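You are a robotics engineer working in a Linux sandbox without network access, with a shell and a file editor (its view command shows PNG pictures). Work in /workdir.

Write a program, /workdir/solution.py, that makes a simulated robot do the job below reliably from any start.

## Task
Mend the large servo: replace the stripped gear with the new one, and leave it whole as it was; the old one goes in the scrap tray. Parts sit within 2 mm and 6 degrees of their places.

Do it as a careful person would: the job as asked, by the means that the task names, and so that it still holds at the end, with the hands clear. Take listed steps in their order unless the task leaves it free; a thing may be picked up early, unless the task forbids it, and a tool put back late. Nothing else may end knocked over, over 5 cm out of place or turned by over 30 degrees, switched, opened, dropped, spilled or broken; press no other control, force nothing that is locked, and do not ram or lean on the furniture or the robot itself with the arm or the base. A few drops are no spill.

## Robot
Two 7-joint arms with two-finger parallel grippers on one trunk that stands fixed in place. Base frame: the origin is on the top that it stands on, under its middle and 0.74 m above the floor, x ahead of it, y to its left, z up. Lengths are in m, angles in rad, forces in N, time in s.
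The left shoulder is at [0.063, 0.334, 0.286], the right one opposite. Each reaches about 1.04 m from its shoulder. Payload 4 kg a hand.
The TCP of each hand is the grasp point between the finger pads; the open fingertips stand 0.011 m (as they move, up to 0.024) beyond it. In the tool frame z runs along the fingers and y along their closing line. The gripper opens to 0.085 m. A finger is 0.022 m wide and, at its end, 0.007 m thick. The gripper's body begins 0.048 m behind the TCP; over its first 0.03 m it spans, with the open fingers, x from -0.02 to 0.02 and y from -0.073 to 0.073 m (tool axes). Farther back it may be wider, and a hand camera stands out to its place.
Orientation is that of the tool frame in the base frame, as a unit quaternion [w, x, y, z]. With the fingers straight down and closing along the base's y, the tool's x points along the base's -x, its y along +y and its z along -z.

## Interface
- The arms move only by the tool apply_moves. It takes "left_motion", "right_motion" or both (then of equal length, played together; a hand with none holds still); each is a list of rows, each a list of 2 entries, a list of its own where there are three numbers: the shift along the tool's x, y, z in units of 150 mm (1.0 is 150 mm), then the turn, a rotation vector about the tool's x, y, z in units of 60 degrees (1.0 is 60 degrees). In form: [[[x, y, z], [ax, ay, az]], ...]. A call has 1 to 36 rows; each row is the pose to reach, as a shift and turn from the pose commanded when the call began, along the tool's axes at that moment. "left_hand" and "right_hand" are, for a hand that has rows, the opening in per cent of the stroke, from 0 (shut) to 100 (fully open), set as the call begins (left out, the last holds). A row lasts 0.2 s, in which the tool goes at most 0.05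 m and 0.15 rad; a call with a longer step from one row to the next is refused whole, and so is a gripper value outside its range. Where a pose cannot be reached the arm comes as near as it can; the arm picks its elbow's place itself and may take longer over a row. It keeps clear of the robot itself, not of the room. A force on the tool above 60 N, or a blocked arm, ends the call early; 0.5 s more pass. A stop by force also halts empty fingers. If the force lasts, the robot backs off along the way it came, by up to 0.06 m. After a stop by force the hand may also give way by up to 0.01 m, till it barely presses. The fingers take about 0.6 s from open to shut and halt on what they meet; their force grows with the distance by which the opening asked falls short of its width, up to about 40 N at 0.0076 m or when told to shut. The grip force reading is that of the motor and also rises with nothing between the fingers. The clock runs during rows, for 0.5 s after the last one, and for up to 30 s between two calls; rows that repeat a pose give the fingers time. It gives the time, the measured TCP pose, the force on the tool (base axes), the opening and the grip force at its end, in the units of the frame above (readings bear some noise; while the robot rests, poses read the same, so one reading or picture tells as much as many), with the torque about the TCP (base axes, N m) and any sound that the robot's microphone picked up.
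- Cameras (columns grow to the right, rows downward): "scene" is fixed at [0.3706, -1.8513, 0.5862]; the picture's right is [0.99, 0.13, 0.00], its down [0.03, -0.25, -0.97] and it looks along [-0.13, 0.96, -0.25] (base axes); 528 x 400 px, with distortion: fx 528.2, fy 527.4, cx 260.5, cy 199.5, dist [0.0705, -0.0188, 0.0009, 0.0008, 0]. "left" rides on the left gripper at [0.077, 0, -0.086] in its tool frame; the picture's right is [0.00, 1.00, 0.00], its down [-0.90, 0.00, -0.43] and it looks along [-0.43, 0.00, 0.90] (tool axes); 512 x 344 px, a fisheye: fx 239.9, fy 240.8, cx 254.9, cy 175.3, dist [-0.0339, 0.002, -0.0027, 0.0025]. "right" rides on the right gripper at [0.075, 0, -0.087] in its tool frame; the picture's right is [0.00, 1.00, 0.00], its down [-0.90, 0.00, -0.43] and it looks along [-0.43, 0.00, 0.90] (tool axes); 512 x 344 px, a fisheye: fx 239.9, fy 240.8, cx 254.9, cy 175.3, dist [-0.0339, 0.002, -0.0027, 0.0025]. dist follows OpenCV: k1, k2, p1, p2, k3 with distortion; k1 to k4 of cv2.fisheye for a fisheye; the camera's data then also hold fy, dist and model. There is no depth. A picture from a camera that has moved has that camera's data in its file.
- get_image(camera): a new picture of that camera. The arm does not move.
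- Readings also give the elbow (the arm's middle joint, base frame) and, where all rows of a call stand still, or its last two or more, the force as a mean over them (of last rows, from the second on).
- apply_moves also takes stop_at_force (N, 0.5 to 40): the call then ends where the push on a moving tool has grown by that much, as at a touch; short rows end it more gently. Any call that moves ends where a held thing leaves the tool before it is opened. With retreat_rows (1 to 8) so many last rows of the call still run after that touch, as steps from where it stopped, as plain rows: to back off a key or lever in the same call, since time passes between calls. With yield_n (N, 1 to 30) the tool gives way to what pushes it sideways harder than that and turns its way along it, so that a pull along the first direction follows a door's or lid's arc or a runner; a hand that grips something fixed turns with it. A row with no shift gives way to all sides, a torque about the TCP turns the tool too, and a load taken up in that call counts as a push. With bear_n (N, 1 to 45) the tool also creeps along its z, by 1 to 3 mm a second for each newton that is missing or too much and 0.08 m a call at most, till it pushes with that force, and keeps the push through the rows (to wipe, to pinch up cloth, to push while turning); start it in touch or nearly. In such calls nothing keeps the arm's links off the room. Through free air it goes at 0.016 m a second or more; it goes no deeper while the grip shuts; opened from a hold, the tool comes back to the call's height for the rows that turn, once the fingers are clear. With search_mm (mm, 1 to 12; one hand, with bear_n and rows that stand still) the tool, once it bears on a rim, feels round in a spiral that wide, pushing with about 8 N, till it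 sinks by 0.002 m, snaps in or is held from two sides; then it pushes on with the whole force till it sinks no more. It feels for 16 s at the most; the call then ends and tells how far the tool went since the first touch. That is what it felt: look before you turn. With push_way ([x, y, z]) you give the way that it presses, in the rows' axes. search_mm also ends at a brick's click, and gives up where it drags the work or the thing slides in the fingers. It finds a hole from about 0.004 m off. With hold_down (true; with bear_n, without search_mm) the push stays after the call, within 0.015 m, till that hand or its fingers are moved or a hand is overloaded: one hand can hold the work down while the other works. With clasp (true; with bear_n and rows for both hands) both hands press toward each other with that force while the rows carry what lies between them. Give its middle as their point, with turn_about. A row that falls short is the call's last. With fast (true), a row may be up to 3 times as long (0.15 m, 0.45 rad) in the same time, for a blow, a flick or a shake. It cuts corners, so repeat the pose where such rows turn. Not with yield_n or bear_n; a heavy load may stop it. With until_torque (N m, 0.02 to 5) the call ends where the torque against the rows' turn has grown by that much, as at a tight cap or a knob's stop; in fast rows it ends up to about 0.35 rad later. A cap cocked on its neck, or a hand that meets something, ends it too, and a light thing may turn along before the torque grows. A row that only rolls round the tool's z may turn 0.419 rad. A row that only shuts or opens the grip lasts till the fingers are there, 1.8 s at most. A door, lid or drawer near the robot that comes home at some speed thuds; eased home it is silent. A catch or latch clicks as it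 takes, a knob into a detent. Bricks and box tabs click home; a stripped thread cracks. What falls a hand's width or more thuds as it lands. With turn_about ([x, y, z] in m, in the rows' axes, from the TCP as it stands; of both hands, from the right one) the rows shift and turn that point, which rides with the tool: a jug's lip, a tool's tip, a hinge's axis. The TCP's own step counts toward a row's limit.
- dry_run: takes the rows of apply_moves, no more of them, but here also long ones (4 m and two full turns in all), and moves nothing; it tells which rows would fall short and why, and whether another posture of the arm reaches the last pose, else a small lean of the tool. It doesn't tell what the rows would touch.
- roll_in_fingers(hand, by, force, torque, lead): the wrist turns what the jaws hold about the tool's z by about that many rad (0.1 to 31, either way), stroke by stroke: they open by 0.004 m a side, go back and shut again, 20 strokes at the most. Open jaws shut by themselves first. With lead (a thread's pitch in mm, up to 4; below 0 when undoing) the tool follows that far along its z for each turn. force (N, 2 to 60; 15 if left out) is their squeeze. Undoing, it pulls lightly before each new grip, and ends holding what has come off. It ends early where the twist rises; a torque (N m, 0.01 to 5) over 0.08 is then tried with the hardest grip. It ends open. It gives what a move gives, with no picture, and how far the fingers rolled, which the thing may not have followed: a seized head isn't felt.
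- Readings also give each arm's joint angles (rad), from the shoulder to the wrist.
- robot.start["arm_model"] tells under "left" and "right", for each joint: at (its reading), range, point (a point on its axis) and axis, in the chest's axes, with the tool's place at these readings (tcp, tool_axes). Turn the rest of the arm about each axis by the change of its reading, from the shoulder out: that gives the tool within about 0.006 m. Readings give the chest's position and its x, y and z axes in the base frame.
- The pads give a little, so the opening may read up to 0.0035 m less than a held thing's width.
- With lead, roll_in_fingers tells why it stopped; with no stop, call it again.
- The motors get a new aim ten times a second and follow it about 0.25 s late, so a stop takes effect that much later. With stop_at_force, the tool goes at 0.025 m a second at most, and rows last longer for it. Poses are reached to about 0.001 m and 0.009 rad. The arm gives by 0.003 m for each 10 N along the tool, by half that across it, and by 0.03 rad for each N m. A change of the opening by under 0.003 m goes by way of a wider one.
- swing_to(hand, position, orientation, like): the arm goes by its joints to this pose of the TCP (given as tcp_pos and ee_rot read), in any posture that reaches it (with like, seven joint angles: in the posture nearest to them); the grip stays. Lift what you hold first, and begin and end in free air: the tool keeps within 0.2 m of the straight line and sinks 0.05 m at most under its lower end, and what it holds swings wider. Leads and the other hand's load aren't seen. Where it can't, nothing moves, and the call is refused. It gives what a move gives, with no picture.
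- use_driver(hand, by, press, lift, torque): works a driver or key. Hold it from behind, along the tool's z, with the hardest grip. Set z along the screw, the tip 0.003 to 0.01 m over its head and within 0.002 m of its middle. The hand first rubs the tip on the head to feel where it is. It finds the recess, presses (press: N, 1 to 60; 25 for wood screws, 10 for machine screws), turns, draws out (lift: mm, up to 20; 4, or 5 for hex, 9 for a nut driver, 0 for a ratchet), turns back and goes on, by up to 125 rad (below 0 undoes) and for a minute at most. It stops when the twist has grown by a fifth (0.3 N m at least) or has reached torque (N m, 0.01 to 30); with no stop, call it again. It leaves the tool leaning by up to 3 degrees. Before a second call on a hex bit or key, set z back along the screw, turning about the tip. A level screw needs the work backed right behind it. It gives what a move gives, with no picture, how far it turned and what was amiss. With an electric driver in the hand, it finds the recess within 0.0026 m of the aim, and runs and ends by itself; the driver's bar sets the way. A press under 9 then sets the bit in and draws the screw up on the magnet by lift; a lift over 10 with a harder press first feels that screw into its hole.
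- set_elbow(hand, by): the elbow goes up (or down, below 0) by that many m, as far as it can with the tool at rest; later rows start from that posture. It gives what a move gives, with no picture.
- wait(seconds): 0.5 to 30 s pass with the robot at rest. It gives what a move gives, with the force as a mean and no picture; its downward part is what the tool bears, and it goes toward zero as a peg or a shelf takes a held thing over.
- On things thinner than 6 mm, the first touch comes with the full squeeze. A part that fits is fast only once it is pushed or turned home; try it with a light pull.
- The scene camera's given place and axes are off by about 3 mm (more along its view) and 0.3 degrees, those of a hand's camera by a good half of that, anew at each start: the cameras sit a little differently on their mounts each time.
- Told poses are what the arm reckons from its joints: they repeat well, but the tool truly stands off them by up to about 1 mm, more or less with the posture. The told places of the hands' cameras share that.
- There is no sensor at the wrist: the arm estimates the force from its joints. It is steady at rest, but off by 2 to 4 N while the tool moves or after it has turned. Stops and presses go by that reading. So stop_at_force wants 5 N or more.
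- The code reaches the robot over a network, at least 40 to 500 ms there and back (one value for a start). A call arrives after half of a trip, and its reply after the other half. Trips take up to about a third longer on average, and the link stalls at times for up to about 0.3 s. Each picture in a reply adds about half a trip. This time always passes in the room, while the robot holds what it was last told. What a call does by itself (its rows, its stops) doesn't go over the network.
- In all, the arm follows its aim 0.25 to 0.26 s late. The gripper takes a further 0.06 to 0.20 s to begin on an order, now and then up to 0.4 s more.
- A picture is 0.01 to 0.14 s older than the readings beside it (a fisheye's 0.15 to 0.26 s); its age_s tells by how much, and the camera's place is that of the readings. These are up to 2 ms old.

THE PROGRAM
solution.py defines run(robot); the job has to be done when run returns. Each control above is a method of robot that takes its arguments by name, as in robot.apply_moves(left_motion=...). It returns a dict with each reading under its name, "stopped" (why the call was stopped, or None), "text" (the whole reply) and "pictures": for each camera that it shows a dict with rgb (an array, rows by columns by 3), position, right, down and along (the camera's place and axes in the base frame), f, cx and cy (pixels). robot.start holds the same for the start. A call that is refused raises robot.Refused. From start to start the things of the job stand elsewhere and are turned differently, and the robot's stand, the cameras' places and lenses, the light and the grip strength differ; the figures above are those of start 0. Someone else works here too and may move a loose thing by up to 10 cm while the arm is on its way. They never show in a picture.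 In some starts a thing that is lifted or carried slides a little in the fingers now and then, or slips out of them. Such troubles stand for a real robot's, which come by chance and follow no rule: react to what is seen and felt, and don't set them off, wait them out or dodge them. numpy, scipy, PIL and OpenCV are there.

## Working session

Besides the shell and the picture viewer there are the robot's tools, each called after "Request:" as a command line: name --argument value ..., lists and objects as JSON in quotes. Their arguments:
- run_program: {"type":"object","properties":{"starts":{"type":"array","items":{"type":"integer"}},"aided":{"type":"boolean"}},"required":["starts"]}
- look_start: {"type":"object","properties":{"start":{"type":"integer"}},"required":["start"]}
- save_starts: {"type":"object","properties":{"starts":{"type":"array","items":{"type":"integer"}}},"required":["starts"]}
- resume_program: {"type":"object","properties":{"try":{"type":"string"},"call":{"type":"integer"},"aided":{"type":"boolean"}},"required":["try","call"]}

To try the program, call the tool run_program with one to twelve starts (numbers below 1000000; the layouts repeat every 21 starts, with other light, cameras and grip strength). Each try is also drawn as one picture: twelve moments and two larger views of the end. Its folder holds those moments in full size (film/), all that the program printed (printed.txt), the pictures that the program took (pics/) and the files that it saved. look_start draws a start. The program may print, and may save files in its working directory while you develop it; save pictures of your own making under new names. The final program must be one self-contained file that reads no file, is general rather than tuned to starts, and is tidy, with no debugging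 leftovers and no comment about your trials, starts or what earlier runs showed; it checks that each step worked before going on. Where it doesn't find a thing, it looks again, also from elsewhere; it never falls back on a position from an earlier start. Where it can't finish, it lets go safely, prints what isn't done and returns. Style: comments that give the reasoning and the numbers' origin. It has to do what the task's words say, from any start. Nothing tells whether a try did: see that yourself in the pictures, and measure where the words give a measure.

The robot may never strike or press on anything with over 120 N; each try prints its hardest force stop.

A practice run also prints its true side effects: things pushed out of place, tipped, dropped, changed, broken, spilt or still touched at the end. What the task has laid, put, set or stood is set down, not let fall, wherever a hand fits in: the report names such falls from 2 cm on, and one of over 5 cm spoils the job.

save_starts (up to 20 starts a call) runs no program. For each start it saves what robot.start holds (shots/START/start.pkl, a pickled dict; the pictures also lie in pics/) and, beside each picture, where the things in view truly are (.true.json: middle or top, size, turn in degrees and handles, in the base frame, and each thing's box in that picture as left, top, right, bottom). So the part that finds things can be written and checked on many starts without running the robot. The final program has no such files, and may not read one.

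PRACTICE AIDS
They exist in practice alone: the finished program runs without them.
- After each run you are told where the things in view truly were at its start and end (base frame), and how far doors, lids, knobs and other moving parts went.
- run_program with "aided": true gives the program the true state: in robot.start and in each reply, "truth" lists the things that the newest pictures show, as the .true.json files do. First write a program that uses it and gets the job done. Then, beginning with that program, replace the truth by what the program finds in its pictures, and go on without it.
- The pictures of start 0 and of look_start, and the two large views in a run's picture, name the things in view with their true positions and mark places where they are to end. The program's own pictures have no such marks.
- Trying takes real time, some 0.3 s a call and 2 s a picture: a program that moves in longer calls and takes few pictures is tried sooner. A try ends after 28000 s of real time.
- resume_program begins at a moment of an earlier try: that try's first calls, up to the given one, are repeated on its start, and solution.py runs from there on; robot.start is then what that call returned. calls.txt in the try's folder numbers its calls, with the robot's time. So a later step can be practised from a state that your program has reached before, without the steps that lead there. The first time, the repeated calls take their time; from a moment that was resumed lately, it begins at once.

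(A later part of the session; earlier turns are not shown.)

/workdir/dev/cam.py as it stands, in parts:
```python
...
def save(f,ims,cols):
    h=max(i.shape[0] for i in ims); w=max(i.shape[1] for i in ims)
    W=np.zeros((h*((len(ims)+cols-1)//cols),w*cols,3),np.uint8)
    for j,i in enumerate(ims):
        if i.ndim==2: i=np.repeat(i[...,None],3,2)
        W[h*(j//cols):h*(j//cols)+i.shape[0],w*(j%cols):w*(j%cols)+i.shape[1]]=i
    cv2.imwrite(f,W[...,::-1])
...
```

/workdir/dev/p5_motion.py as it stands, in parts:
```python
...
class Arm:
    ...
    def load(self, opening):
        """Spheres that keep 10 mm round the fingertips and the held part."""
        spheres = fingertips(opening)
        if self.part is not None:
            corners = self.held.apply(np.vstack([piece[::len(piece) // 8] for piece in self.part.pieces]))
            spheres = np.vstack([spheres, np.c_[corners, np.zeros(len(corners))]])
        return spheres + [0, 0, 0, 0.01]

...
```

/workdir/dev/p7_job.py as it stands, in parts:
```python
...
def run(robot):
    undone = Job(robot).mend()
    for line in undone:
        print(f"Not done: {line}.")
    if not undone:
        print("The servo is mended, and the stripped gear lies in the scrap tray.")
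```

```bash
cd /workdir && cat > dev/final.py <<'EOF'
"""final.py out.png run... : per run three crops: gear train before the cover goes on, closed servo, tray"""
import sys,glob,json,numpy as np
from PIL import Image, ImageDraw
def proj(c,p):
    v=np.array([c['right'],c['down'],c['along']])@(np.array(p)-c['position']); a=np.hypot(*v[:2]); t=np.arctan2(a,v[2])
    s=t*np.polyval(np.r_[c['dist'][::-1],1],t*t)/a
    return c['cx']+c['f']*v[0]*s, c['cy']+c['fy']*v[1]*s, np.linalg.norm(v)
def true(n,name):
    for f in glob.glob(f'shots/{n%21}/**/*.true.json',recursive=True):
        d=json.load(open(f)); d=d if isinstance(d,list) else d.get('things',d.get('truth'))
        for t in d:
            if t['name'].startswith(name): return t.get('centre') or t.get('middle') or t.get('top')
def crop(f,q,half,S):
    c=json.load(open(f[:-3]+'json')); u,v,d=proj(c,q); h=240*half/d
    return Image.open(f).convert('RGB').crop((int(u-h),int(v-h),int(u+h),int(v+h))).resize((S,S),Image.LANCZOS)
def score(im):
    a=np.array(im).astype(float); S=len(a); a=a[S//4:3*S//4,S//4:3*S//4]; r,g,b=a.transpose(2,0,1)
    brass=((r>1.15*g)&(g>1.7*b)&(r>60)&(r<1.8*g)).mean(); red=((r>2*g)&(r>70)).mean(); white=(a.min(2)>150).mean()
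    return min(brass,.08)+min(white,.05)-2*red
runs=sys.argv[2:]; S=170; W=Image.new('RGB',(6*S,((len(runs)+5)//6)*3*S))
for i,r in enumerate(runs):
    n=int(r.split('start')[1]); p=true(n,'gear cover'); fs=sorted(glob.glob(r+'/pics/*.png'))
    ims=[max((crop(f,p,.045,S) for f in fs[-8:-4]),key=score),crop(fs[-3],p,.05,S)]
    im=Image.open(fs[-1]).convert('RGB').crop((106,0,406,300)).resize((S,S),Image.LANCZOS); ims.append(im)
    for j,im in enumerate(ims):
        ImageDraw.Draw(im).text((3,3),f'{n}',fill='yellow'); W.paste(im,((i%6)*S,(i//6)*3*S+j*S))
W.save(sys.argv[1])
EOF
python3 dev/final.py /tmp/f.png runs/043_*
```

```text
(no output)
```

View /tmp/f.png

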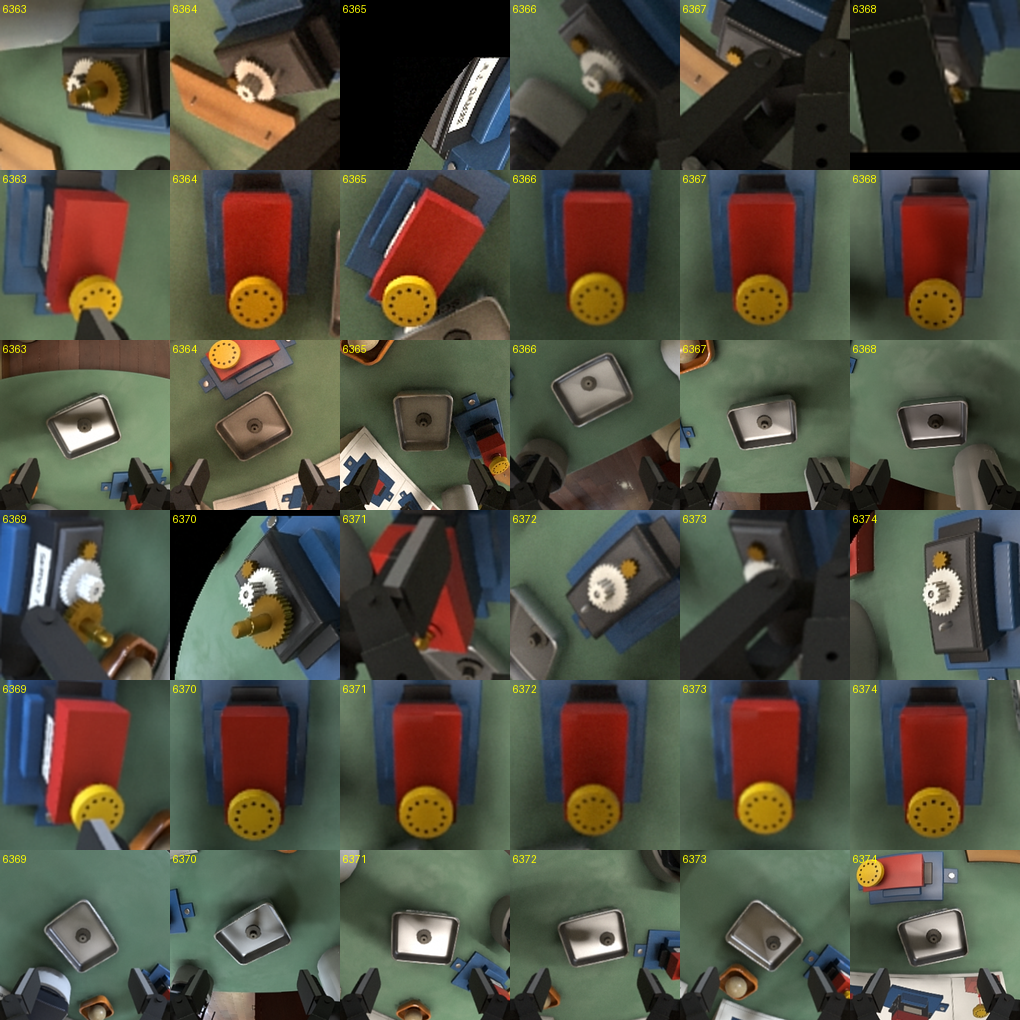

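```bash
cd /workdir && ls runs/043_start6365/pics/*.png | tail -16 | xargs -n1 basename | tr '\n' ' '; cat dev/pm.py | head -20; ls runs/043_start6365/ runs/043_start6365/film
```

```text
121_left.png 126_left.png 129_left.png 146_left.png 163_left.png 178_left.png 185_left.png 193_left.png 196_left.png 201_left.png 215_left.png 230_left.png 245_left.png 266_left.png 269_left.png 275_left.png """pm.py run out x y z half n... : crops round a point"""
import sys,glob,json,numpy as np
from PIL import Image, ImageDraw
def proj(c,p):
    v=np.array([c['right'],c['down'],c['along']])@(np.array(p)-c['position']); a=np.hypot(*v[:2]); t=np.arctan2(a,v[2])
    s=t*np.polyval(np.r_[c['dist'][::-1],1],t*t)/a
    return c['cx']+c['f']*v[0]*s, c['cy']+c['fy']*v[1]*s, np.linalg.norm(v)
r=glob.glob(f'runs/{sys.argv[1]}')[0]; p=[float(x) for x in sys.argv[3:6]]; half=float(sys.argv[6]); ns=sys.argv[7:]
w,h=(300,300) if half else (384,258); W=Image.new('RGB',(min(4,len(ns))*w,((len(ns)+3)//4)*h))
for i,n in enumerate(ns):
    f=glob.glob(f'{r}/pics/{int(n):03d}_*.png')[0]; im=Image.open(f)
    if half:
        u,v,d=proj(json.load(open(f[:-3]+'json')),p); k=240*half/d; im=im.crop((int(u-k),int(v-k),int(u+k),int(v+k)))
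    im=im.resize((w,h),Image.LANCZOS); ImageDraw.Draw(im).text((3,3),n,fill='yellow'); W.paste(im,((i%4)*w,(i//4)*h))
W.save(sys.argv[2])
runs/043_start6365/:
calls.txt
film
film.png
pics
printed.txt
solution.py

runs/043_start6365/film:
00_0s.png
01_27s.png
02_47s.png
03_73s.png
04_97s.png
05_117s.png
06_147s.png
07_177s.png
08_222s.png
09_279s.png
10_328s.png
11_404s.png
```

Request:
run_program --starts '[6375,6376,6377,6378,6379,6380,6381,6382,6383,6351,6352,6355]'

```text
start 6375: the program ran to its end; ended at 435 s after 216 calls; force stops 0; side effects: none; picture: runs/044_start6375/film.png
truly, at the start (base frame, m): new gear middle [0.056, 0.134, 0.014], turned 162.0 degrees; gear cover middle [0.127, 0.08, 0.062], turned -90.0 degrees; drive wheel middle [0.127, 0.064, 0.086], turned -90.0 degrees; scrap top [0.144, -0.131, 0.004], turned -71.0 degrees; leaflet middle [0.366, 0.165, 0.133], turned -82.0 degrees; trackball ball middle [0.261, -0.119, 0.025], turned 173.0 degrees; small dish middle [0.261, -0.119, 0.011], turned -91.0 degrees; scrap tray middle [0.144, -0.131, 0.012], turned -71.0 degrees
truly, at the end (base frame, m): gear cover middle [0.127, 0.08, 0.062], turned -90.0 degrees; drive wheel middle [0.127, 0.065, 0.086], turned -90.0 degrees; stripped gear middle [0.145, -0.13, 0.012], turned -120.0 degrees; scrap top [0.144, -0.131, 0.004], turned -71.0 degrees; position card middle [0.416, -0.385, 0.124], turned -90.0 degrees; puzzle piece middle [0.167, 0.665, 0.009], turned -88.0 degrees; puzzle piece middle [0.167, 0.568, 0.009], turned 179.0 degrees; puzzle piece middle [0.027, 0.665, 0.009], turned -93.0 degrees; puzzle piece middle [0.027, 0.568, 0.009], turned -1.0 degrees; small dish middle [0.177, 0.47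, 0.011], turned -90.0 degrees; puzzle piece middle [0.027, 0.471, 0.009], turned -177.0 degrees
The servo is mended, and the stripped gear lies in the scrap tray.

start 6376: the program ran to its end; ended at 272 s after 175 calls; force stops 0; side effects: none; picture: runs/044_start6376/film.png
truly, at the start (base frame, m): new gear middle [0.045, 0.107, 0.008], turned 153.0 degrees; gear cover middle [0.177, 0.03, 0.062], turned -90.0 degrees; drive wheel middle [0.177, 0.014, 0.086], turned -90.0 degrees; scrap top [0.167, -0.166, 0.004], turned -88.0 degrees; leaflet middle [0.468, 0.121, 0.133], turned -73.0 degrees; trackball ball middle [0.321, -0.179, 0.025], turned 170.0 degrees; small dish middle [0.321, -0.179, 0.011], turned -93.0 degrees; position card middle [0.466, -0.435, 0.124], turned -90.0 degrees; scrap tray middle [0.167, -0.166, 0.012], turned -88.0 degrees; small dish middle [0.227, 0.42, 0.011], turned -90.0 degrees
truly, at the end (base frame, m): gear cover middle [0.177, 0.03, 0.062], turned -91.0 degrees; drive wheel middle [0.177, 0.014, 0.086], turned -90.0 degrees; stripped gear middle [0.166, -0.165, 0.012], turned -120.0 degrees; scrap top [0.167, -0.166, 0.004], turned -88.0 degrees; position card middle [0.466, -0.435, 0.124], turned -90.0 degrees; puzzle piece middle [0.217, 0.615, 0.009], turned -88.0 degrees; puzzle piece middle [0.077, 0.615, 0.009], turned -93.0 degrees; puzzle piece middle [0.217, 0.518, 0.009], turned 179.0 degrees; puzzle piece middle [0.077, 0.518, 0.009], turned -1.0 degrees; puzzle piece middle [0.077, 0.421, 0.009], turned -177.0 degrees; small dish middle [0.227, 0.42, 0.011], turned -90.0 degrees; trackball ball middle [0.321, -0.179, 0.025], turned 170.0 degrees
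The servo is mended, and the stripped gear lies in the scrap tray.

start 6377: the program ran to its end; ended at 778 s after 412 calls; force stops 0; side effects: none; picture: runs/044_start6377/film.png
truly, at the start (base frame, m): new gear middle [0.087, 0.057, 0.008], turned -173.0 degrees; gear cover middle [0.177, 0.03, 0.062], turned -90.0 degrees; drive wheel middle [0.177, 0.014, 0.086], turned -90.0 degrees; scrap top [0.091, -0.123, 0.004], turned -94.0 degrees; leaflet middle [0.472, 0.001, 0.133], turned -88.0 degrees; position card middle [0.466, -0.435, 0.124], turned -90.0 degrees; trackball ball middle [0.182, -0.253, 0.025], turned -161.0 degrees; small dish middle [0.182, -0.253, 0.011], turned -64.0 degrees; gear holder middle [0.188, 0.208, 0.011], turned -90.0 degrees; small dish middle [0.227, 0.42, 0.011], turned -90.0 degrees
truly, at the end (base frame, m): new gear middle [0.177, 0.033, 0.06], turned -129.0 degrees; output gear middle [0.177, 0.015, 0.069], turned -50.0 degrees; gear cover middle [0.177, 0.03, 0.062], turned -90.0 degrees; drive wheel middle [0.177, 0.015, 0.086], turned -90.0 degrees; stripped gear middle [0.092, -0.121, 0.012], turned -105.0 degrees; scrap top [0.101, -0.127, 0.004], turned -98.0 degrees; position card middle [0.466, -0.435, 0.124], turned -90.0 degrees; puzzle piece middle [0.217, 0.615, 0.009], turned -88.0 degrees; puzzle piece middle [0.077, 0.615, 0.009], turned -93.0 degrees; puzzle piece middle [0.217, 0.518, 0.009], turned 179.0 degrees; small dish middle [0.227, 0.42, 0.011], turned -90.0 degrees; trackball ball middle [0.182, -0.253, 0.025], turned -161.0 degrees; small dish middle [0.182, -0.253, 0.011], turned -64.0 degrees
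Trying again: the output gear slipped out of the fingers.
Trying again: the fingers shut to 0.0 mm, which isn't the output gear.
Trying again: the output gear is no longer where it was.
Trying again: the output gear slipped out of the fingers.
Trying again: the output gear is no longer where it was.
The servo is mended, and the stripped gear lies in the scrap tray.

start 6378: the program ran to its end; ended at 388 s after 219 calls; force stops 0; side effects: none; picture: runs/044_start6378/film.png
truly, at the start (base frame, m): new gear middle [0.221, -0.402, 0.008], turned -168.0 degrees; gear cover middle [0.123, -0.23, 0.062], turned 90.0 degrees; drive wheel middle [0.123, -0.214, 0.086], turned 90.0 degrees; scrap top [0.225, -0.061, 0.004], turned 88.0 degrees; puzzle piece middle [0.223, -0.621, 0.009], turned 3.0 degrees; puzzle piece middle [0.223, -0.718, 0.009], turned 179.0 degrees; scrap tray middle [0.225, -0.061, 0.012], turned 88.0 degrees
truly, at the end (base frame, m): gear cover middle [0.123, -0.23, 0.062], turned 89.0 degrees; drive wheel middle [0.123, -0.214, 0.086], turned 90.0 degrees; stripped gear middle [0.226, -0.061, 0.012], turned 58.0 degrees; scrap top [0.226, -0.061, 0.004], turned 88.0 degrees; puzzle piece middle [0.223, -0.718, 0.009], turned 179.0 degrees; puzzle piece middle [0.083, -0.718, 0.009], turned -1.0 degrees; puzzle piece middle [0.223, -0.621, 0.009], turned 3.0 degrees; small dish middle [0.073, -0.62, 0.011], turned 90.0 degrees; puzzle piece middle [0.223, -0.815, 0.009], turned 87.0 degrees; puzzle piece middle [0.083, -0.815, 0.009], turned 92.0 degrees
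Trying again: the fingers shut to 0.0 mm, which isn't the gear cover.
The servo is mended, and the stripped gear lies in the scrap tray.

start 6379: the program ran to its end; ended at 531 s after 270 calls; force stops 0; side effects: none; picture: runs/044_start6379/film.png
truly, at the start (base frame, m): new gear middle [0.167, 0.16, 0.008], turned 30.0 degrees; gear cover middle [0.127, 0.03, 0.062], turned -90.0 degrees; drive wheel middle [0.127, 0.014, 0.086], turned -90.0 degrees; scrap top [0.122, -0.209, 0.004], turned -81.0 degrees; leaflet middle [0.424, 0.043, 0.133], turned -85.0 degrees; trackball ball middle [0.25, -0.225, 0.025], turned -173.0 degrees; small dish middle [0.25, -0.225, 0.011], turned -77.0 degrees; position card middle [0.416, -0.435, 0.124], turned -90.0 degrees
truly, at the end (base frame, m): new gear middle [0.127, 0.033, 0.06], turned -61.0 degrees; output gear middle [0.127, 0.014, 0.069], turned -99.0 degrees; gear cover middle [0.127, 0.03, 0.062], turned -90.0 degrees; drive wheel middle [0.127, 0.014, 0.086], turned -149.0 degrees; stripped gear middle [0.123, -0.21, 0.012], turned -30.0 degrees; scrap top [0.122, -0.209, 0.004], turned -81.0 degrees; position card middle [0.416, -0.435, 0.124], turned -90.0 degrees; puzzle piece middle [0.167, 0.615, 0.009], turned -88.0 degrees; puzzle piece middle [0.167, 0.518, 0.009], turned 179.0 degrees; small dish middle [0.177, 0.42, 0.011], turned -90.0 degrees; trackball ball middle [0.25, -0.225, 0.025], turned -173.0 degrees; small dish middle [0.25, -0.225, 0.011], turned -77.0 degrees
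Trying again: the drive wheel slipped out of the fingers.
The servo is mended, and the stripped gear lies in the scrap tray.

start 6380: the program ran to its end; ended at 324 s after 200 calls; force stops 0; side effects: none; picture: runs/044_start6380/film.png
truly, at the start (base frame, m): new gear middle [0.094, 0.258, 0.008], turned -14.0 degrees; gear cover middle [0.177, 0.03, 0.062], turned -90.0 degrees; drive wheel middle [0.177, 0.014, 0.086], turned -90.0 degrees; scrap top [0.279, -0.059, 0.004], turned -91.0 degrees; leaflet middle [0.452, 0.073, 0.133], turned -88.0 degrees; scrap tray middle [0.279, -0.059, 0.012], turned -91.0 degrees; trackball ball middle [0.267, -0.24, 0.025], turned 178.0 degrees; small dish middle [0.227, 0.42, 0.011], turned -90.0 degrees; small dish middle [0.267, -0.24, 0.011], turned -85.0 degrees; puzzle piece middle [0.217, 0.518, 0.009], turned 179.0 degrees; gear holder middle [0.179, 0.249, 0.011], turned -92.0 degrees
truly, at the end (base frame, m): gear cover middle [0.177, 0.03, 0.062], turned -90.0 degrees; drive wheel middle [0.177, 0.015, 0.086], turned -91.0 degrees; stripped gear middle [0.279, -0.059, 0.012], turned -120.0 degrees; scrap top [0.279, -0.059, 0.004], turned -91.0 degrees; position card middle [0.466, -0.435, 0.124], turned -90.0 degrees; puzzle piece middle [0.217, 0.615, 0.009], turned -88.0 degrees; puzzle piece middle [0.077, 0.615, 0.009], turned -93.0 degrees; puzzle piece middle [0.217, 0.518, 0.009], turned 179.0 degrees; puzzle piece middle [0.077, 0.518, 0.009], turned -1.0 degrees; puzzle piece middle [0.077, 0.421, 0.009], turned -177.0 degrees; trackball ball middle [0.267, -0.24, 0.025], turned 178.0 degrees; small dish middle [0.227, 0.42, 0.011], turned -90.0 degrees; small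 dish middle [0.267, -0.24, 0.011], turned -85.0 degrees
The servo is mended, and the stripped gear lies in the scrap tray.

start 6381: the program ran to its end; ended at 316 s after 190 calls; force stops 0; side effects: none; picture: runs/044_start6381/film.png
truly, at the start (base frame, m): new gear middle [0.223, 0.136, 0.02], turned 96.0 degrees; gear cover middle [0.177, 0.03, 0.062], turned -90.0 degrees; drive wheel middle [0.177, 0.014, 0.086], turned -90.0 degrees; scrap top [0.077, -0.162, 0.004], turned -83.0 degrees; leaflet middle [0.49, 0.097, 0.133], turned -88.0 degrees; gear holder middle [0.221, 0.185, 0.011], turned -57.0 degrees; trackball ball middle [0.205, -0.115, 0.025], turned 163.0 degrees; position card middle [0.466, -0.435, 0.124], turned -90.0 degrees; small dish middle [0.205, -0.115, 0.011], turned -100.0 degrees; small dish middle [0.227, 0.42, 0.011], turned -90.0 degrees
truly, at the end (base frame, m): new gear middle [0.177, 0.033, 0.06], turned 123.0 degrees; gear cover middle [0.177, 0.03, 0.062], turned -90.0 degrees; drive wheel middle [0.177, 0.015, 0.086], turned -90.0 degrees; stripped gear middle [0.074, -0.141, 0.012], turned -120.0 degrees; scrap top [0.077, -0.162, 0.004], turned -83.0 degrees; position card middle [0.466, -0.435, 0.124], turned -90.0 degrees; puzzle piece middle [0.217, 0.615, 0.009], turned -88.0 degrees; puzzle piece middle [0.077, 0.615, 0.009], turned -93.0 degrees; puzzle piece middle [0.217, 0.518, 0.009], turned 179.0 degrees; puzzle piece middle [0.077, 0.518, 0.009], turned -1.0 degrees; puzzle piece middle [0.077, 0.421, 0.009], turned -177.0 degrees; small dish middle [0.227, 0.42, 0.011], turned -90.0 degrees
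The servo is mended, and the stripped gear lies in the scrap tray.

start 6382: the program ran to its end; ended at 459 s after 262 calls; force stops 0; side effects: none; picture: runs/044_start6382/film.png
truly, at the start (base frame, m): new gear middle [0.252, 0.128, 0.008], turned -12.0 degrees; gear cover middle [0.177, 0.08, 0.062], turned -90.0 degrees; drive wheel middle [0.177, 0.064, 0.086], turned -90.0 degrees; scrap top [0.127, -0.073, 0.004], turned -85.0 degrees; leaflet middle [0.486, 0.084, 0.133], turned -92.0 degrees; small dish middle [0.227, 0.47, 0.011], turned -90.0 degrees; trackball ball middle [0.252, -0.093, 0.025], turned -177.0 degrees; puzzle piece middle [0.217, 0.568, 0.009], turned 179.0 degrees; small dish middle [0.252, -0.093, 0.011], turned -80.0 degrees; puzzle piece middle [0.217, 0.665, 0.009], turned -88.0 degrees; scrap tray middle [0.127, -0.073, 0.012], turned -85.0 degrees
truly, at the end (base frame, m): new gear middle [0.177, 0.083, 0.06], turned 78.0 degrees; gear cover middle [0.177, 0.08, 0.062], turned -90.0 degrees; drive wheel middle [0.177, 0.065, 0.086], turned -91.0 degrees; stripped gear middle [0.126, -0.073, 0.012], turned -74.0 degrees; scrap top [0.127, -0.073, 0.004], turned -85.0 degrees; position card middle [0.466, -0.385, 0.124], turned -90.0 degrees; puzzle piece middle [0.217, 0.665, 0.009], turned -88.0 degrees; puzzle piece middle [0.077, 0.665, 0.009], turned -93.0 degrees; puzzle piece middle [0.217, 0.568, 0.009], turned 179.0 degrees; puzzle piece middle [0.077, 0.568, 0.009], turned -1.0 degrees; puzzle piece middle [0.077, 0.471, 0.009], turned -177.0 degrees; small dish middle [0.227, 0.47, 0.011], turned -90.0 degrees
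Trying again: the output gear slipped out of the fingers.
The servo is mended, and the stripped gear lies in the scrap tray.

start 6383: the program ran to its end; ended at 306 s after 186 calls; force stops 0; side effects: none; picture: runs/044_start6383/film.png
truly, at the start (base frame, m): new gear middle [0.123, -0.041, 0.008], turned 69.0 degrees; gear cover middle [0.177, 0.03, 0.062], turned -90.0 degrees; drive wheel middle [0.177, 0.014, 0.086], turned -90.0 degrees; scrap top [0.061, -0.151, 0.004], turned -97.0 degrees; leaflet middle [0.435, 0.141, 0.133], turned -79.0 degrees; position card middle [0.466, -0.435, 0.124], turned -90.0 degrees; trackball ball middle [0.203, -0.267, 0.025], turned 134.0 degrees; small dish middle [0.203, -0.267, 0.011], turned -129.0 degrees
truly, at the end (base frame, m): new gear middle [0.177, 0.033, 0.06], turned 129.0 degrees; gear cover middle [0.177, 0.03, 0.062], turned -90.0 degrees; drive wheel middle [0.177, 0.014, 0.086], turned -88.0 degrees; stripped gear middle [0.062, -0.151, 0.012], turned -101.0 degrees; scrap top [0.061, -0.151, 0.004], turned -97.0 degrees; position card middle [0.466, -0.435, 0.124], turned -90.0 degrees; puzzle piece middle [0.217, 0.615, 0.009], turned -88.0 degrees; puzzle piece middle [0.077, 0.615, 0.009], turned -93.0 degrees; puzzle piece middle [0.217, 0.518, 0.009], turned 179.0 degrees; puzzle piece middle [0.077, 0.518, 0.009], turned -1.0 degrees; puzzle piece middle [0.077, 0.421, 0.009], turned -177.0 degrees; small dish middle [0.227, 0.42, 0.011], turned -90.0 degrees; trackball ball middle [0.203, -0.267, 0.025], turned 134.0 degrees; small dish middle [0.203, -0.267, 0.011], turned -129.0 degrees
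The servo is mended, and the stripped gear lies in the scrap tray.

start 6351: the program ran to its end; ended at 364 s after 198 calls; force stops 0; side effects: none; picture: runs/044_start6351/film.png
truly, at the start (base frame, m): new gear middle [0.224, 0.107, 0.008], turned -107.0 degrees; gear cover middle [0.177, 0.03, 0.062], turned -90.0 degrees; drive wheel middle [0.177, 0.014, 0.086], turned -90.0 degrees; scrap top [0.15, -0.123, 0.004], turned -76.0 degrees; leaflet middle [0.477, 0.06, 0.133], turned -81.0 degrees; trackball ball middle [0.281, -0.237, 0.025], turned -160.0 degrees; small dish middle [0.281, -0.237, 0.011], turned -63.0 degrees; position card middle [0.466, -0.435, 0.124], turned -90.0 degrees; scrap tray middle [0.15, -0.123, 0.012], turned -76.0 degrees; small dish middle [0.227, 0.42, 0.011], turned -90.0 degrees
truly, at the end (base frame, m): new gear middle [0.177, 0.033, 0.06], turned -93.0 degrees; gear cover middle [0.177, 0.03, 0.062], turned -90.0 degrees; drive wheel middle [0.177, 0.014, 0.086], turned -89.0 degrees; stripped gear middle [0.156, -0.101, 0.012], turned -90.0 degrees; scrap top [0.15, -0.123, 0.004], turned -76.0 degrees; position card middle [0.466, -0.435, 0.124], turned -90.0 degrees; puzzle piece middle [0.217, 0.615, 0.009], turned -88.0 degrees; puzzle piece middle [0.077, 0.615, 0.009], turned -93.0 degrees; puzzle piece middle [0.217, 0.518, 0.009], turned 179.0 degrees; puzzle piece middle [0.077, 0.518, 0.009], turned -1.0 degrees; puzzle piece middle [0.077, 0.421, 0.009], turned -177.0 degrees; small dish middle [0.227, 0.42, 0.011], turned -90.0 degrees; trackball ball middle [0.281, -0.237, 0.025], turned -160.0 degrees; small dish middle [0.281, -0.237, 0.011], turned -63.0 degrees
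Trying again: the output gear is no longer where it was.
The servo is mended, and the stripped gear lies in the scrap tray.

start 6352: the program ran to its end; ended at 310 s after 188 calls; force stops 0; side effects: none; picture: runs/044_start6352/film.png
truly, at the start (base frame, m): new gear middle [0.26, 0.147, 0.008], turned 53.0 degrees; gear cover middle [0.177, 0.03, 0.062], turned -90.0 degrees; drive wheel middle [0.177, 0.014, 0.086], turned -90.0 degrees; scrap top [0.181, -0.138, 0.004], turned -100.0 degrees; leaflet middle [0.453, 0.066, 0.133], turned -89.0 degrees; trackball ball middle [0.289, -0.137, 0.025], turned 154.0 degrees; small dish middle [0.289, -0.137, 0.011], turned -109.0 degrees; scrap tray middle [0.181, -0.138, 0.012], turned -100.0 degrees; small dish middle [0.227, 0.42, 0.011], turned -90.0 degrees; gear holder middle [0.151, 0.186, 0.011], turned -123.0 degrees
truly, at the end (base frame, m): new gear middle [0.177, 0.033, 0.06], turned -7.0 degrees; gear cover middle [0.177, 0.03, 0.062], turned -90.0 degrees; drive wheel middle [0.177, 0.014, 0.086], turned -89.0 degrees; stripped gear middle [0.185, -0.119, 0.012], turned -89.0 degrees; scrap top [0.181, -0.138, 0.004], turned -100.0 degrees; position card middle [0.466, -0.435, 0.124], turned -90.0 degrees; puzzle piece middle [0.217, 0.615, 0.009], turned -88.0 degrees; puzzle piece middle [0.077, 0.615, 0.009], turned -93.0 degrees; puzzle piece middle [0.217, 0.518, 0.009], turned 179.0 degrees; puzzle piece middle [0.077, 0.518, 0.009], turned -1.0 degrees; puzzle piece middle [0.077, 0.421, 0.009], turned -177.0 degrees; small dish middle [0.227, 0.42, 0.011], turned -90.0 degrees
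The servo is mended, and the stripped gear lies in the scrap tray.

start 6355: the program ran to its end; ended at 338 s after 209 calls; force stops 0; side effects: none; picture: runs/044_start6355/film.png
truly, at the start (base frame, m): new gear middle [0.045, 0.107, 0.008], turned 153.0 degrees; gear cover middle [0.177, 0.03, 0.062], turned -90.0 degrees; drive wheel middle [0.177, 0.014, 0.086], turned -90.0 degrees; scrap top [0.167, -0.166, 0.004], turned -88.0 degrees; leaflet middle [0.468, 0.121, 0.133], turned -73.0 degrees; trackball ball middle [0.321, -0.179, 0.025], turned 170.0 degrees; small dish middle [0.321, -0.179, 0.011], turned -93.0 degrees; scrap tray middle [0.167, -0.166, 0.012], turned -88.0 degrees; small dish middle [0.227, 0.42, 0.011], turned -90.0 degrees
truly, at the end (base frame, m): gear cover middle [0.177, 0.03, 0.062], turned -90.0 degrees; drive wheel middle [0.177, 0.015, 0.086], turned -91.0 degrees; stripped gear middle [0.167, -0.165, 0.012], turned -119.0 degrees; scrap top [0.167, -0.166, 0.004], turned -88.0 degrees; position card middle [0.466, -0.435, 0.124], turned -90.0 degrees; puzzle piece middle [0.217, 0.615, 0.009], turned -88.0 degrees; puzzle piece middle [0.077, 0.615, 0.009], turned -93.0 degrees; puzzle piece middle [0.217, 0.518, 0.009], turned 179.0 degrees; puzzle piece middle [0.077, 0.518, 0.009], turned -1.0 degrees; puzzle piece middle [0.077, 0.421, 0.009], turned -177.0 degrees; small dish middle [0.227, 0.42, 0.011], turned -90.0 degrees; trackball ball middle [0.321, -0.179, 0.025], turned 170.0 degrees
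Trying again: the fingers met something on their way to the new gear.
The servo is mended, and the stripped gear lies in the scrap tray.
```

```bash
cd /workdir && python3 dev/final.py /tmp/f.png runs/044_* && python3 dev/pm.py '043_start6365' /tmp/g.png 0.173 0.52 0.062 0.05 185 193 196 201 215 230
```

```text
(no output)
```

View /tmp/f.png

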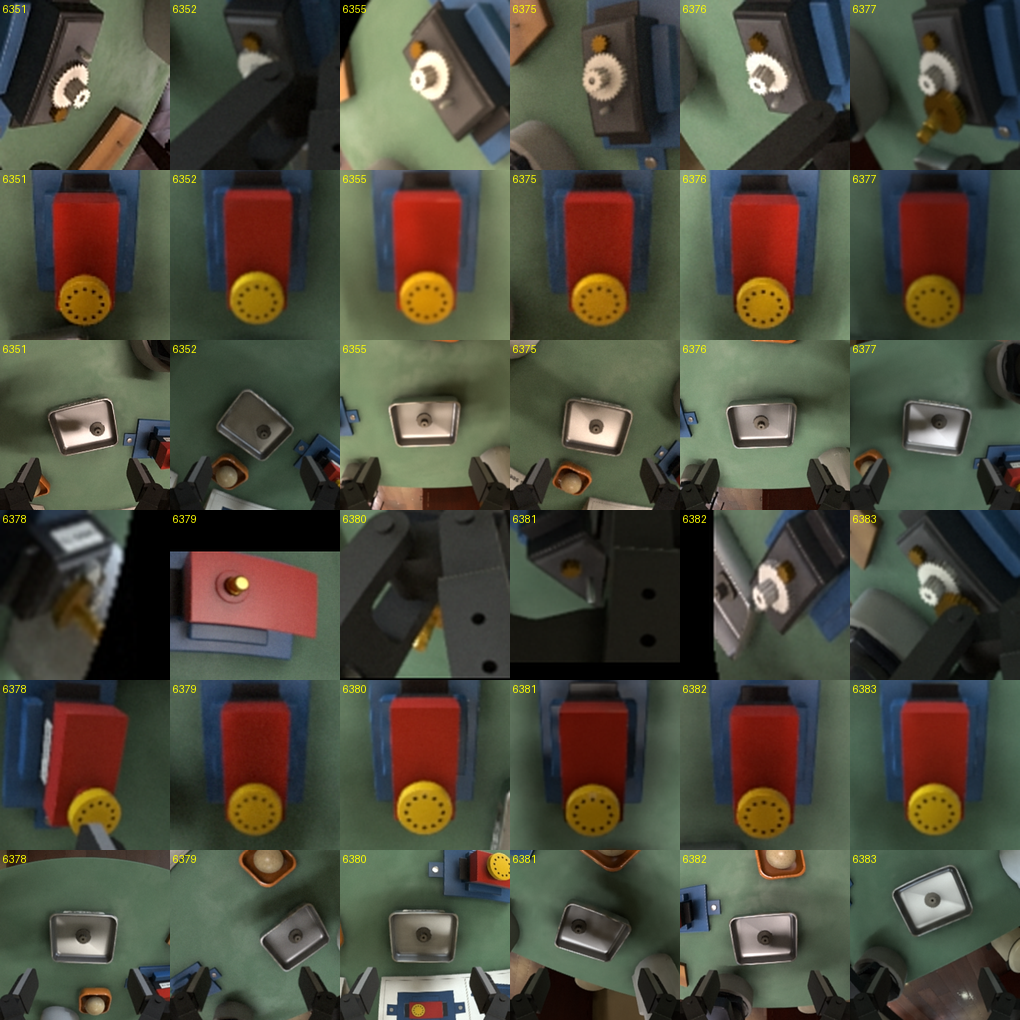

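View /tmp/g.png

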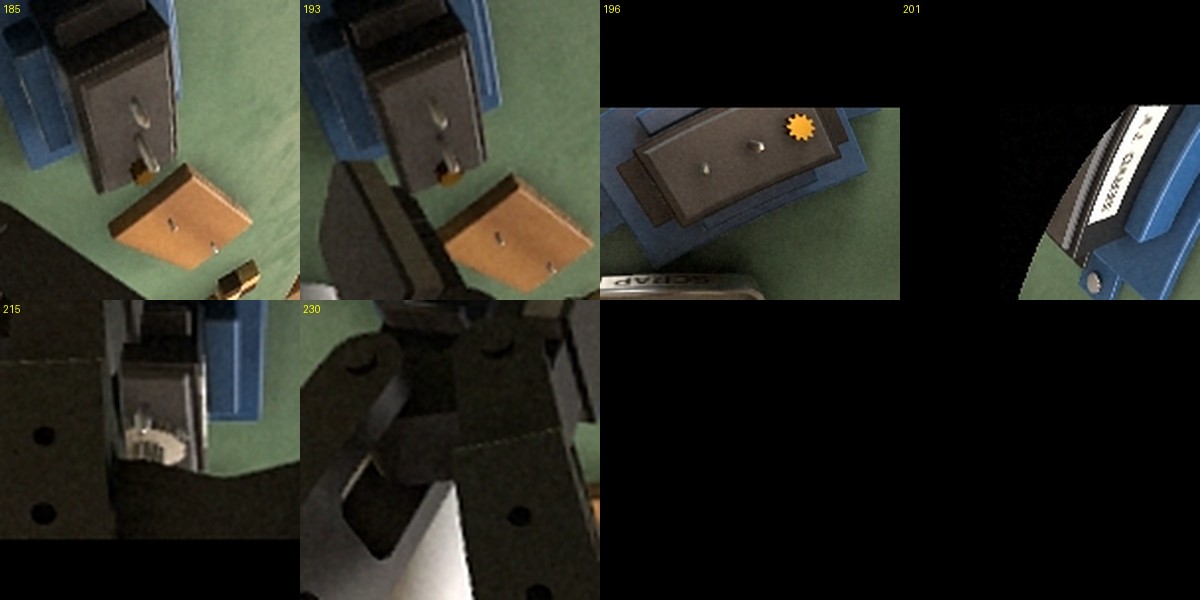

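```bash
cd /workdir && for n in 6380 6377 6378 6355; do echo $n: $(ls runs/044_start$n/pics/*.png | xargs -n1 basename | sed 's/.png//; s/_right/r/; s/_left/l/; s/_scene/s/' | tr '\n' ' '); done; cat dev/pl.py
```

```text
6380: 000l 000r 000s 008l 009r 013r 014l 019l 020r 024r 029r 034r 037r 041r 047r 051r 057r 061r 065r 084r 101r 116r 124r 132r 137r 143r 160r 175r 190r 205r 225r 228r 233r
6377: 000l 000r 000s 007l 008r 012r 013l 018l 019r 024r 032r 037r 041r 044r 048r 053r 056r 061r 065r 085r 102r 112r 117r 120r 124r 127r 132r 136r 142r 152r 155r 159r 163r 175l 184r 187r 192r 195r 205l 225r 228r 231r 236r 245l 267r 270r 274r 281r 284r 295r 298r 301r 306r 310r 324r 327r 330r 337r 341r 348r 356r 359r 367r 381r 384r 388r 391r 397r 400r 416r 435r 453r 457r 460r
6378: 000l 000r 000s 007r 008l 012l 013r 018r 019l 024l 029l 034l 038l 044l 048l 053l 056l 061l 068l 073l 090l 113l 129l 137l 145l 149l 154l 169l 186l 195l 198l 201l 205l 211l 227l 249l 252l 255l
6355: 000l 000r 000s 008l 009r 013r 014l 019l 020r 024r 031r 036r 040r 043r 047r 053r 058r 062r 066r 083r 100r 115r 124r 132r 135r 138r 146r 151r 154r 161r 169r 186r 200r 215r 234r 237r 241r
"""pl.py run [from] : list pictures with time and approx TCP"""
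import json,glob,sys,numpy as np
r=glob.glob(f'runs/{sys.argv[1]}')[0]; a=int(sys.argv[2]) if len(sys.argv)>2 else 1; z=int(sys.argv[3]) if len(sys.argv)>3 else 9999
G=[l.split() for l in open(r+'/calls.txt') if 'get_image' in l]
fs=[f for f in sorted(glob.glob(r+'/pics/*.json')) if 'true' not in f and '/000_' not in f]
for f,g in zip(fs,G):
    n=f.split('/')[-1]
    if not a<=int(n[:3])<=z: continue
    c=json.load(open(f)); al,dn=np.array(c['along']),np.array(c['down']); X=-.43*al-.9*dn; Z=.9*al-.43*dn
    p=c['position']-.076*X+.087*Z
    print(f"{n[:5]} {float(g[1]):.0f}s ({p[0]*1e3:.0f},{p[1]*1e3:.0f},{p[2]*1e3:.0f}) y{np.degrees(np.arctan2(X[1],X[0])):.0f} l{np.degrees(np.arccos(min(1,-Z[2]/np.linalg.norm(Z)))):.0f}",end='; ')
print()
```

View /workdir/runs/044_start6380/film.png

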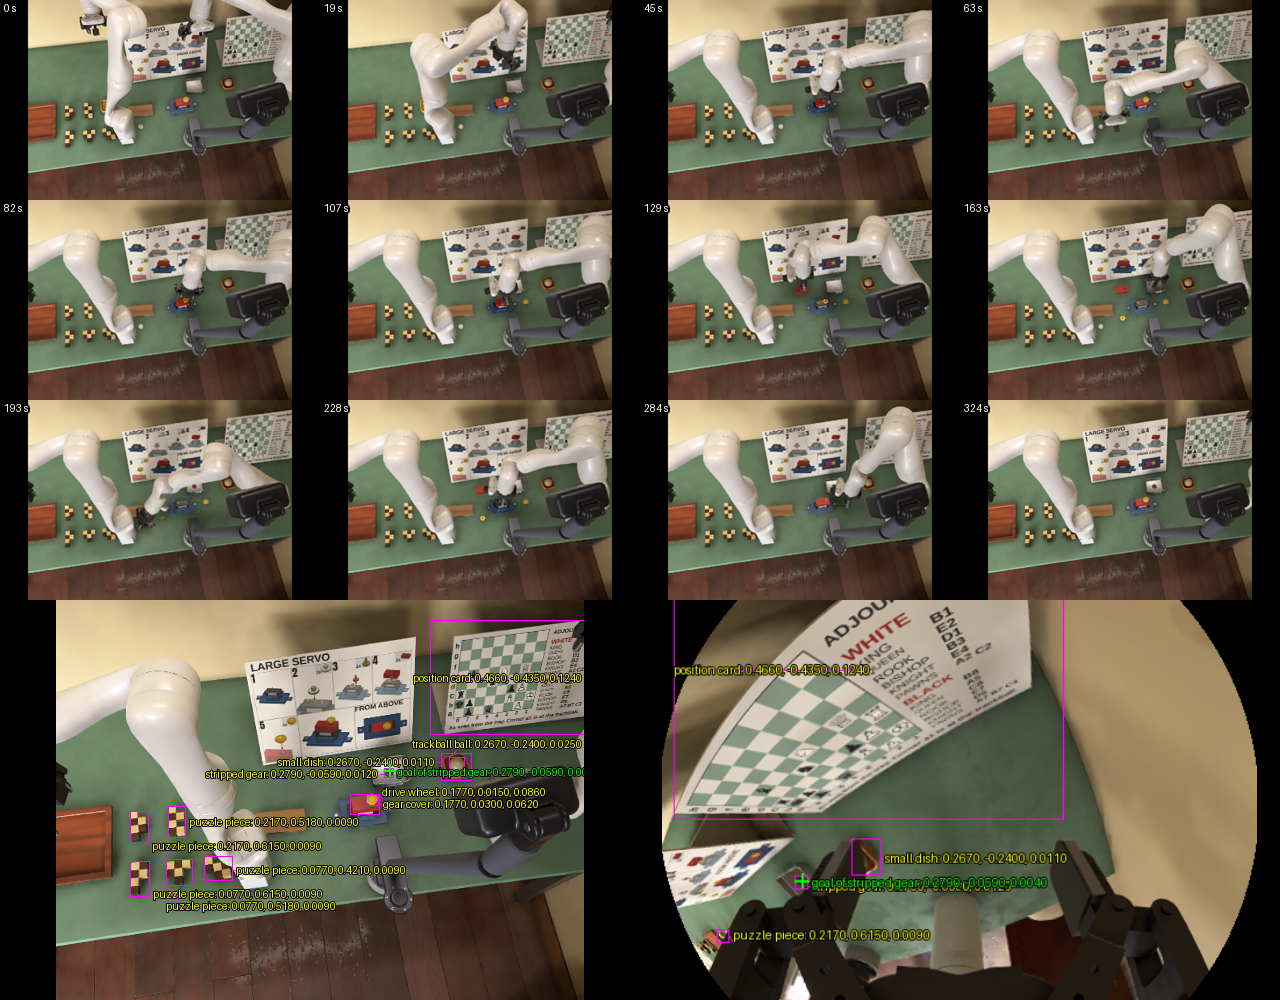

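```bash
cd /workdir && python3 dev/pl.py 044_start6378 169 230; python3 dev/pl.py 044_start6355 120 190; python3 dev/pm.py 044_start6378 /tmp/a.png 0 0 0 0 186 195 205 211; python3 dev/pm.py 044_start6355 /tmp/b.png 0 0 0 0 146 151 161 169; python3 dev/pm.py 044_start6380 /tmp/c.png 0.177 0.03 0.06 0.06 160 175 190 205; python3 -c "
from PIL import Image
a,b,c=[Image.open(f'/tmp/{k}.png') for k in 'abc']; W=Image.new('RGB',(a.width,a.height+b.height+c.height)); W.paste(a,(0,0)); W.paste(b,(0,a.height)); W.paste(c,(0,a.height+b.height)); W.save('/tmp/g.png')"
```

```text
169_l 243s (158,-140,93) y15 l0; 186_l 272s (172,60,81) y180 l20; 195_l 284s (141,60,156) y150 l0; 198_l 286s (215,101,95) y-180 l0; 201_l 290s (215,101,96) y-90 l0; 205_l 297s (214,100,96) y0 l0; 211_l 311s (234,97,81) y-172 l20; 227_l 337s (278,-159,80) y-45 l0; 
124_r 162s (171,-162,89) y45 l11; 132_r 171s (185,-155,123) y30 l14; 135_r 175s (156,-147,123) y120 l14; 138_r 179s (43,106,82) y120 l0; 146_r 187s (45,105,155) y120 l0; 151_r 192s (49,105,95) y-30 l0; 154_r 196s (66,132,136) y60 l14; 161_r 206s (111,71,95) y-120 l0; 169_r 224s (43,108,82) y-45 l0; 186_r 253s (240,-81,93) y60 l0; 
```

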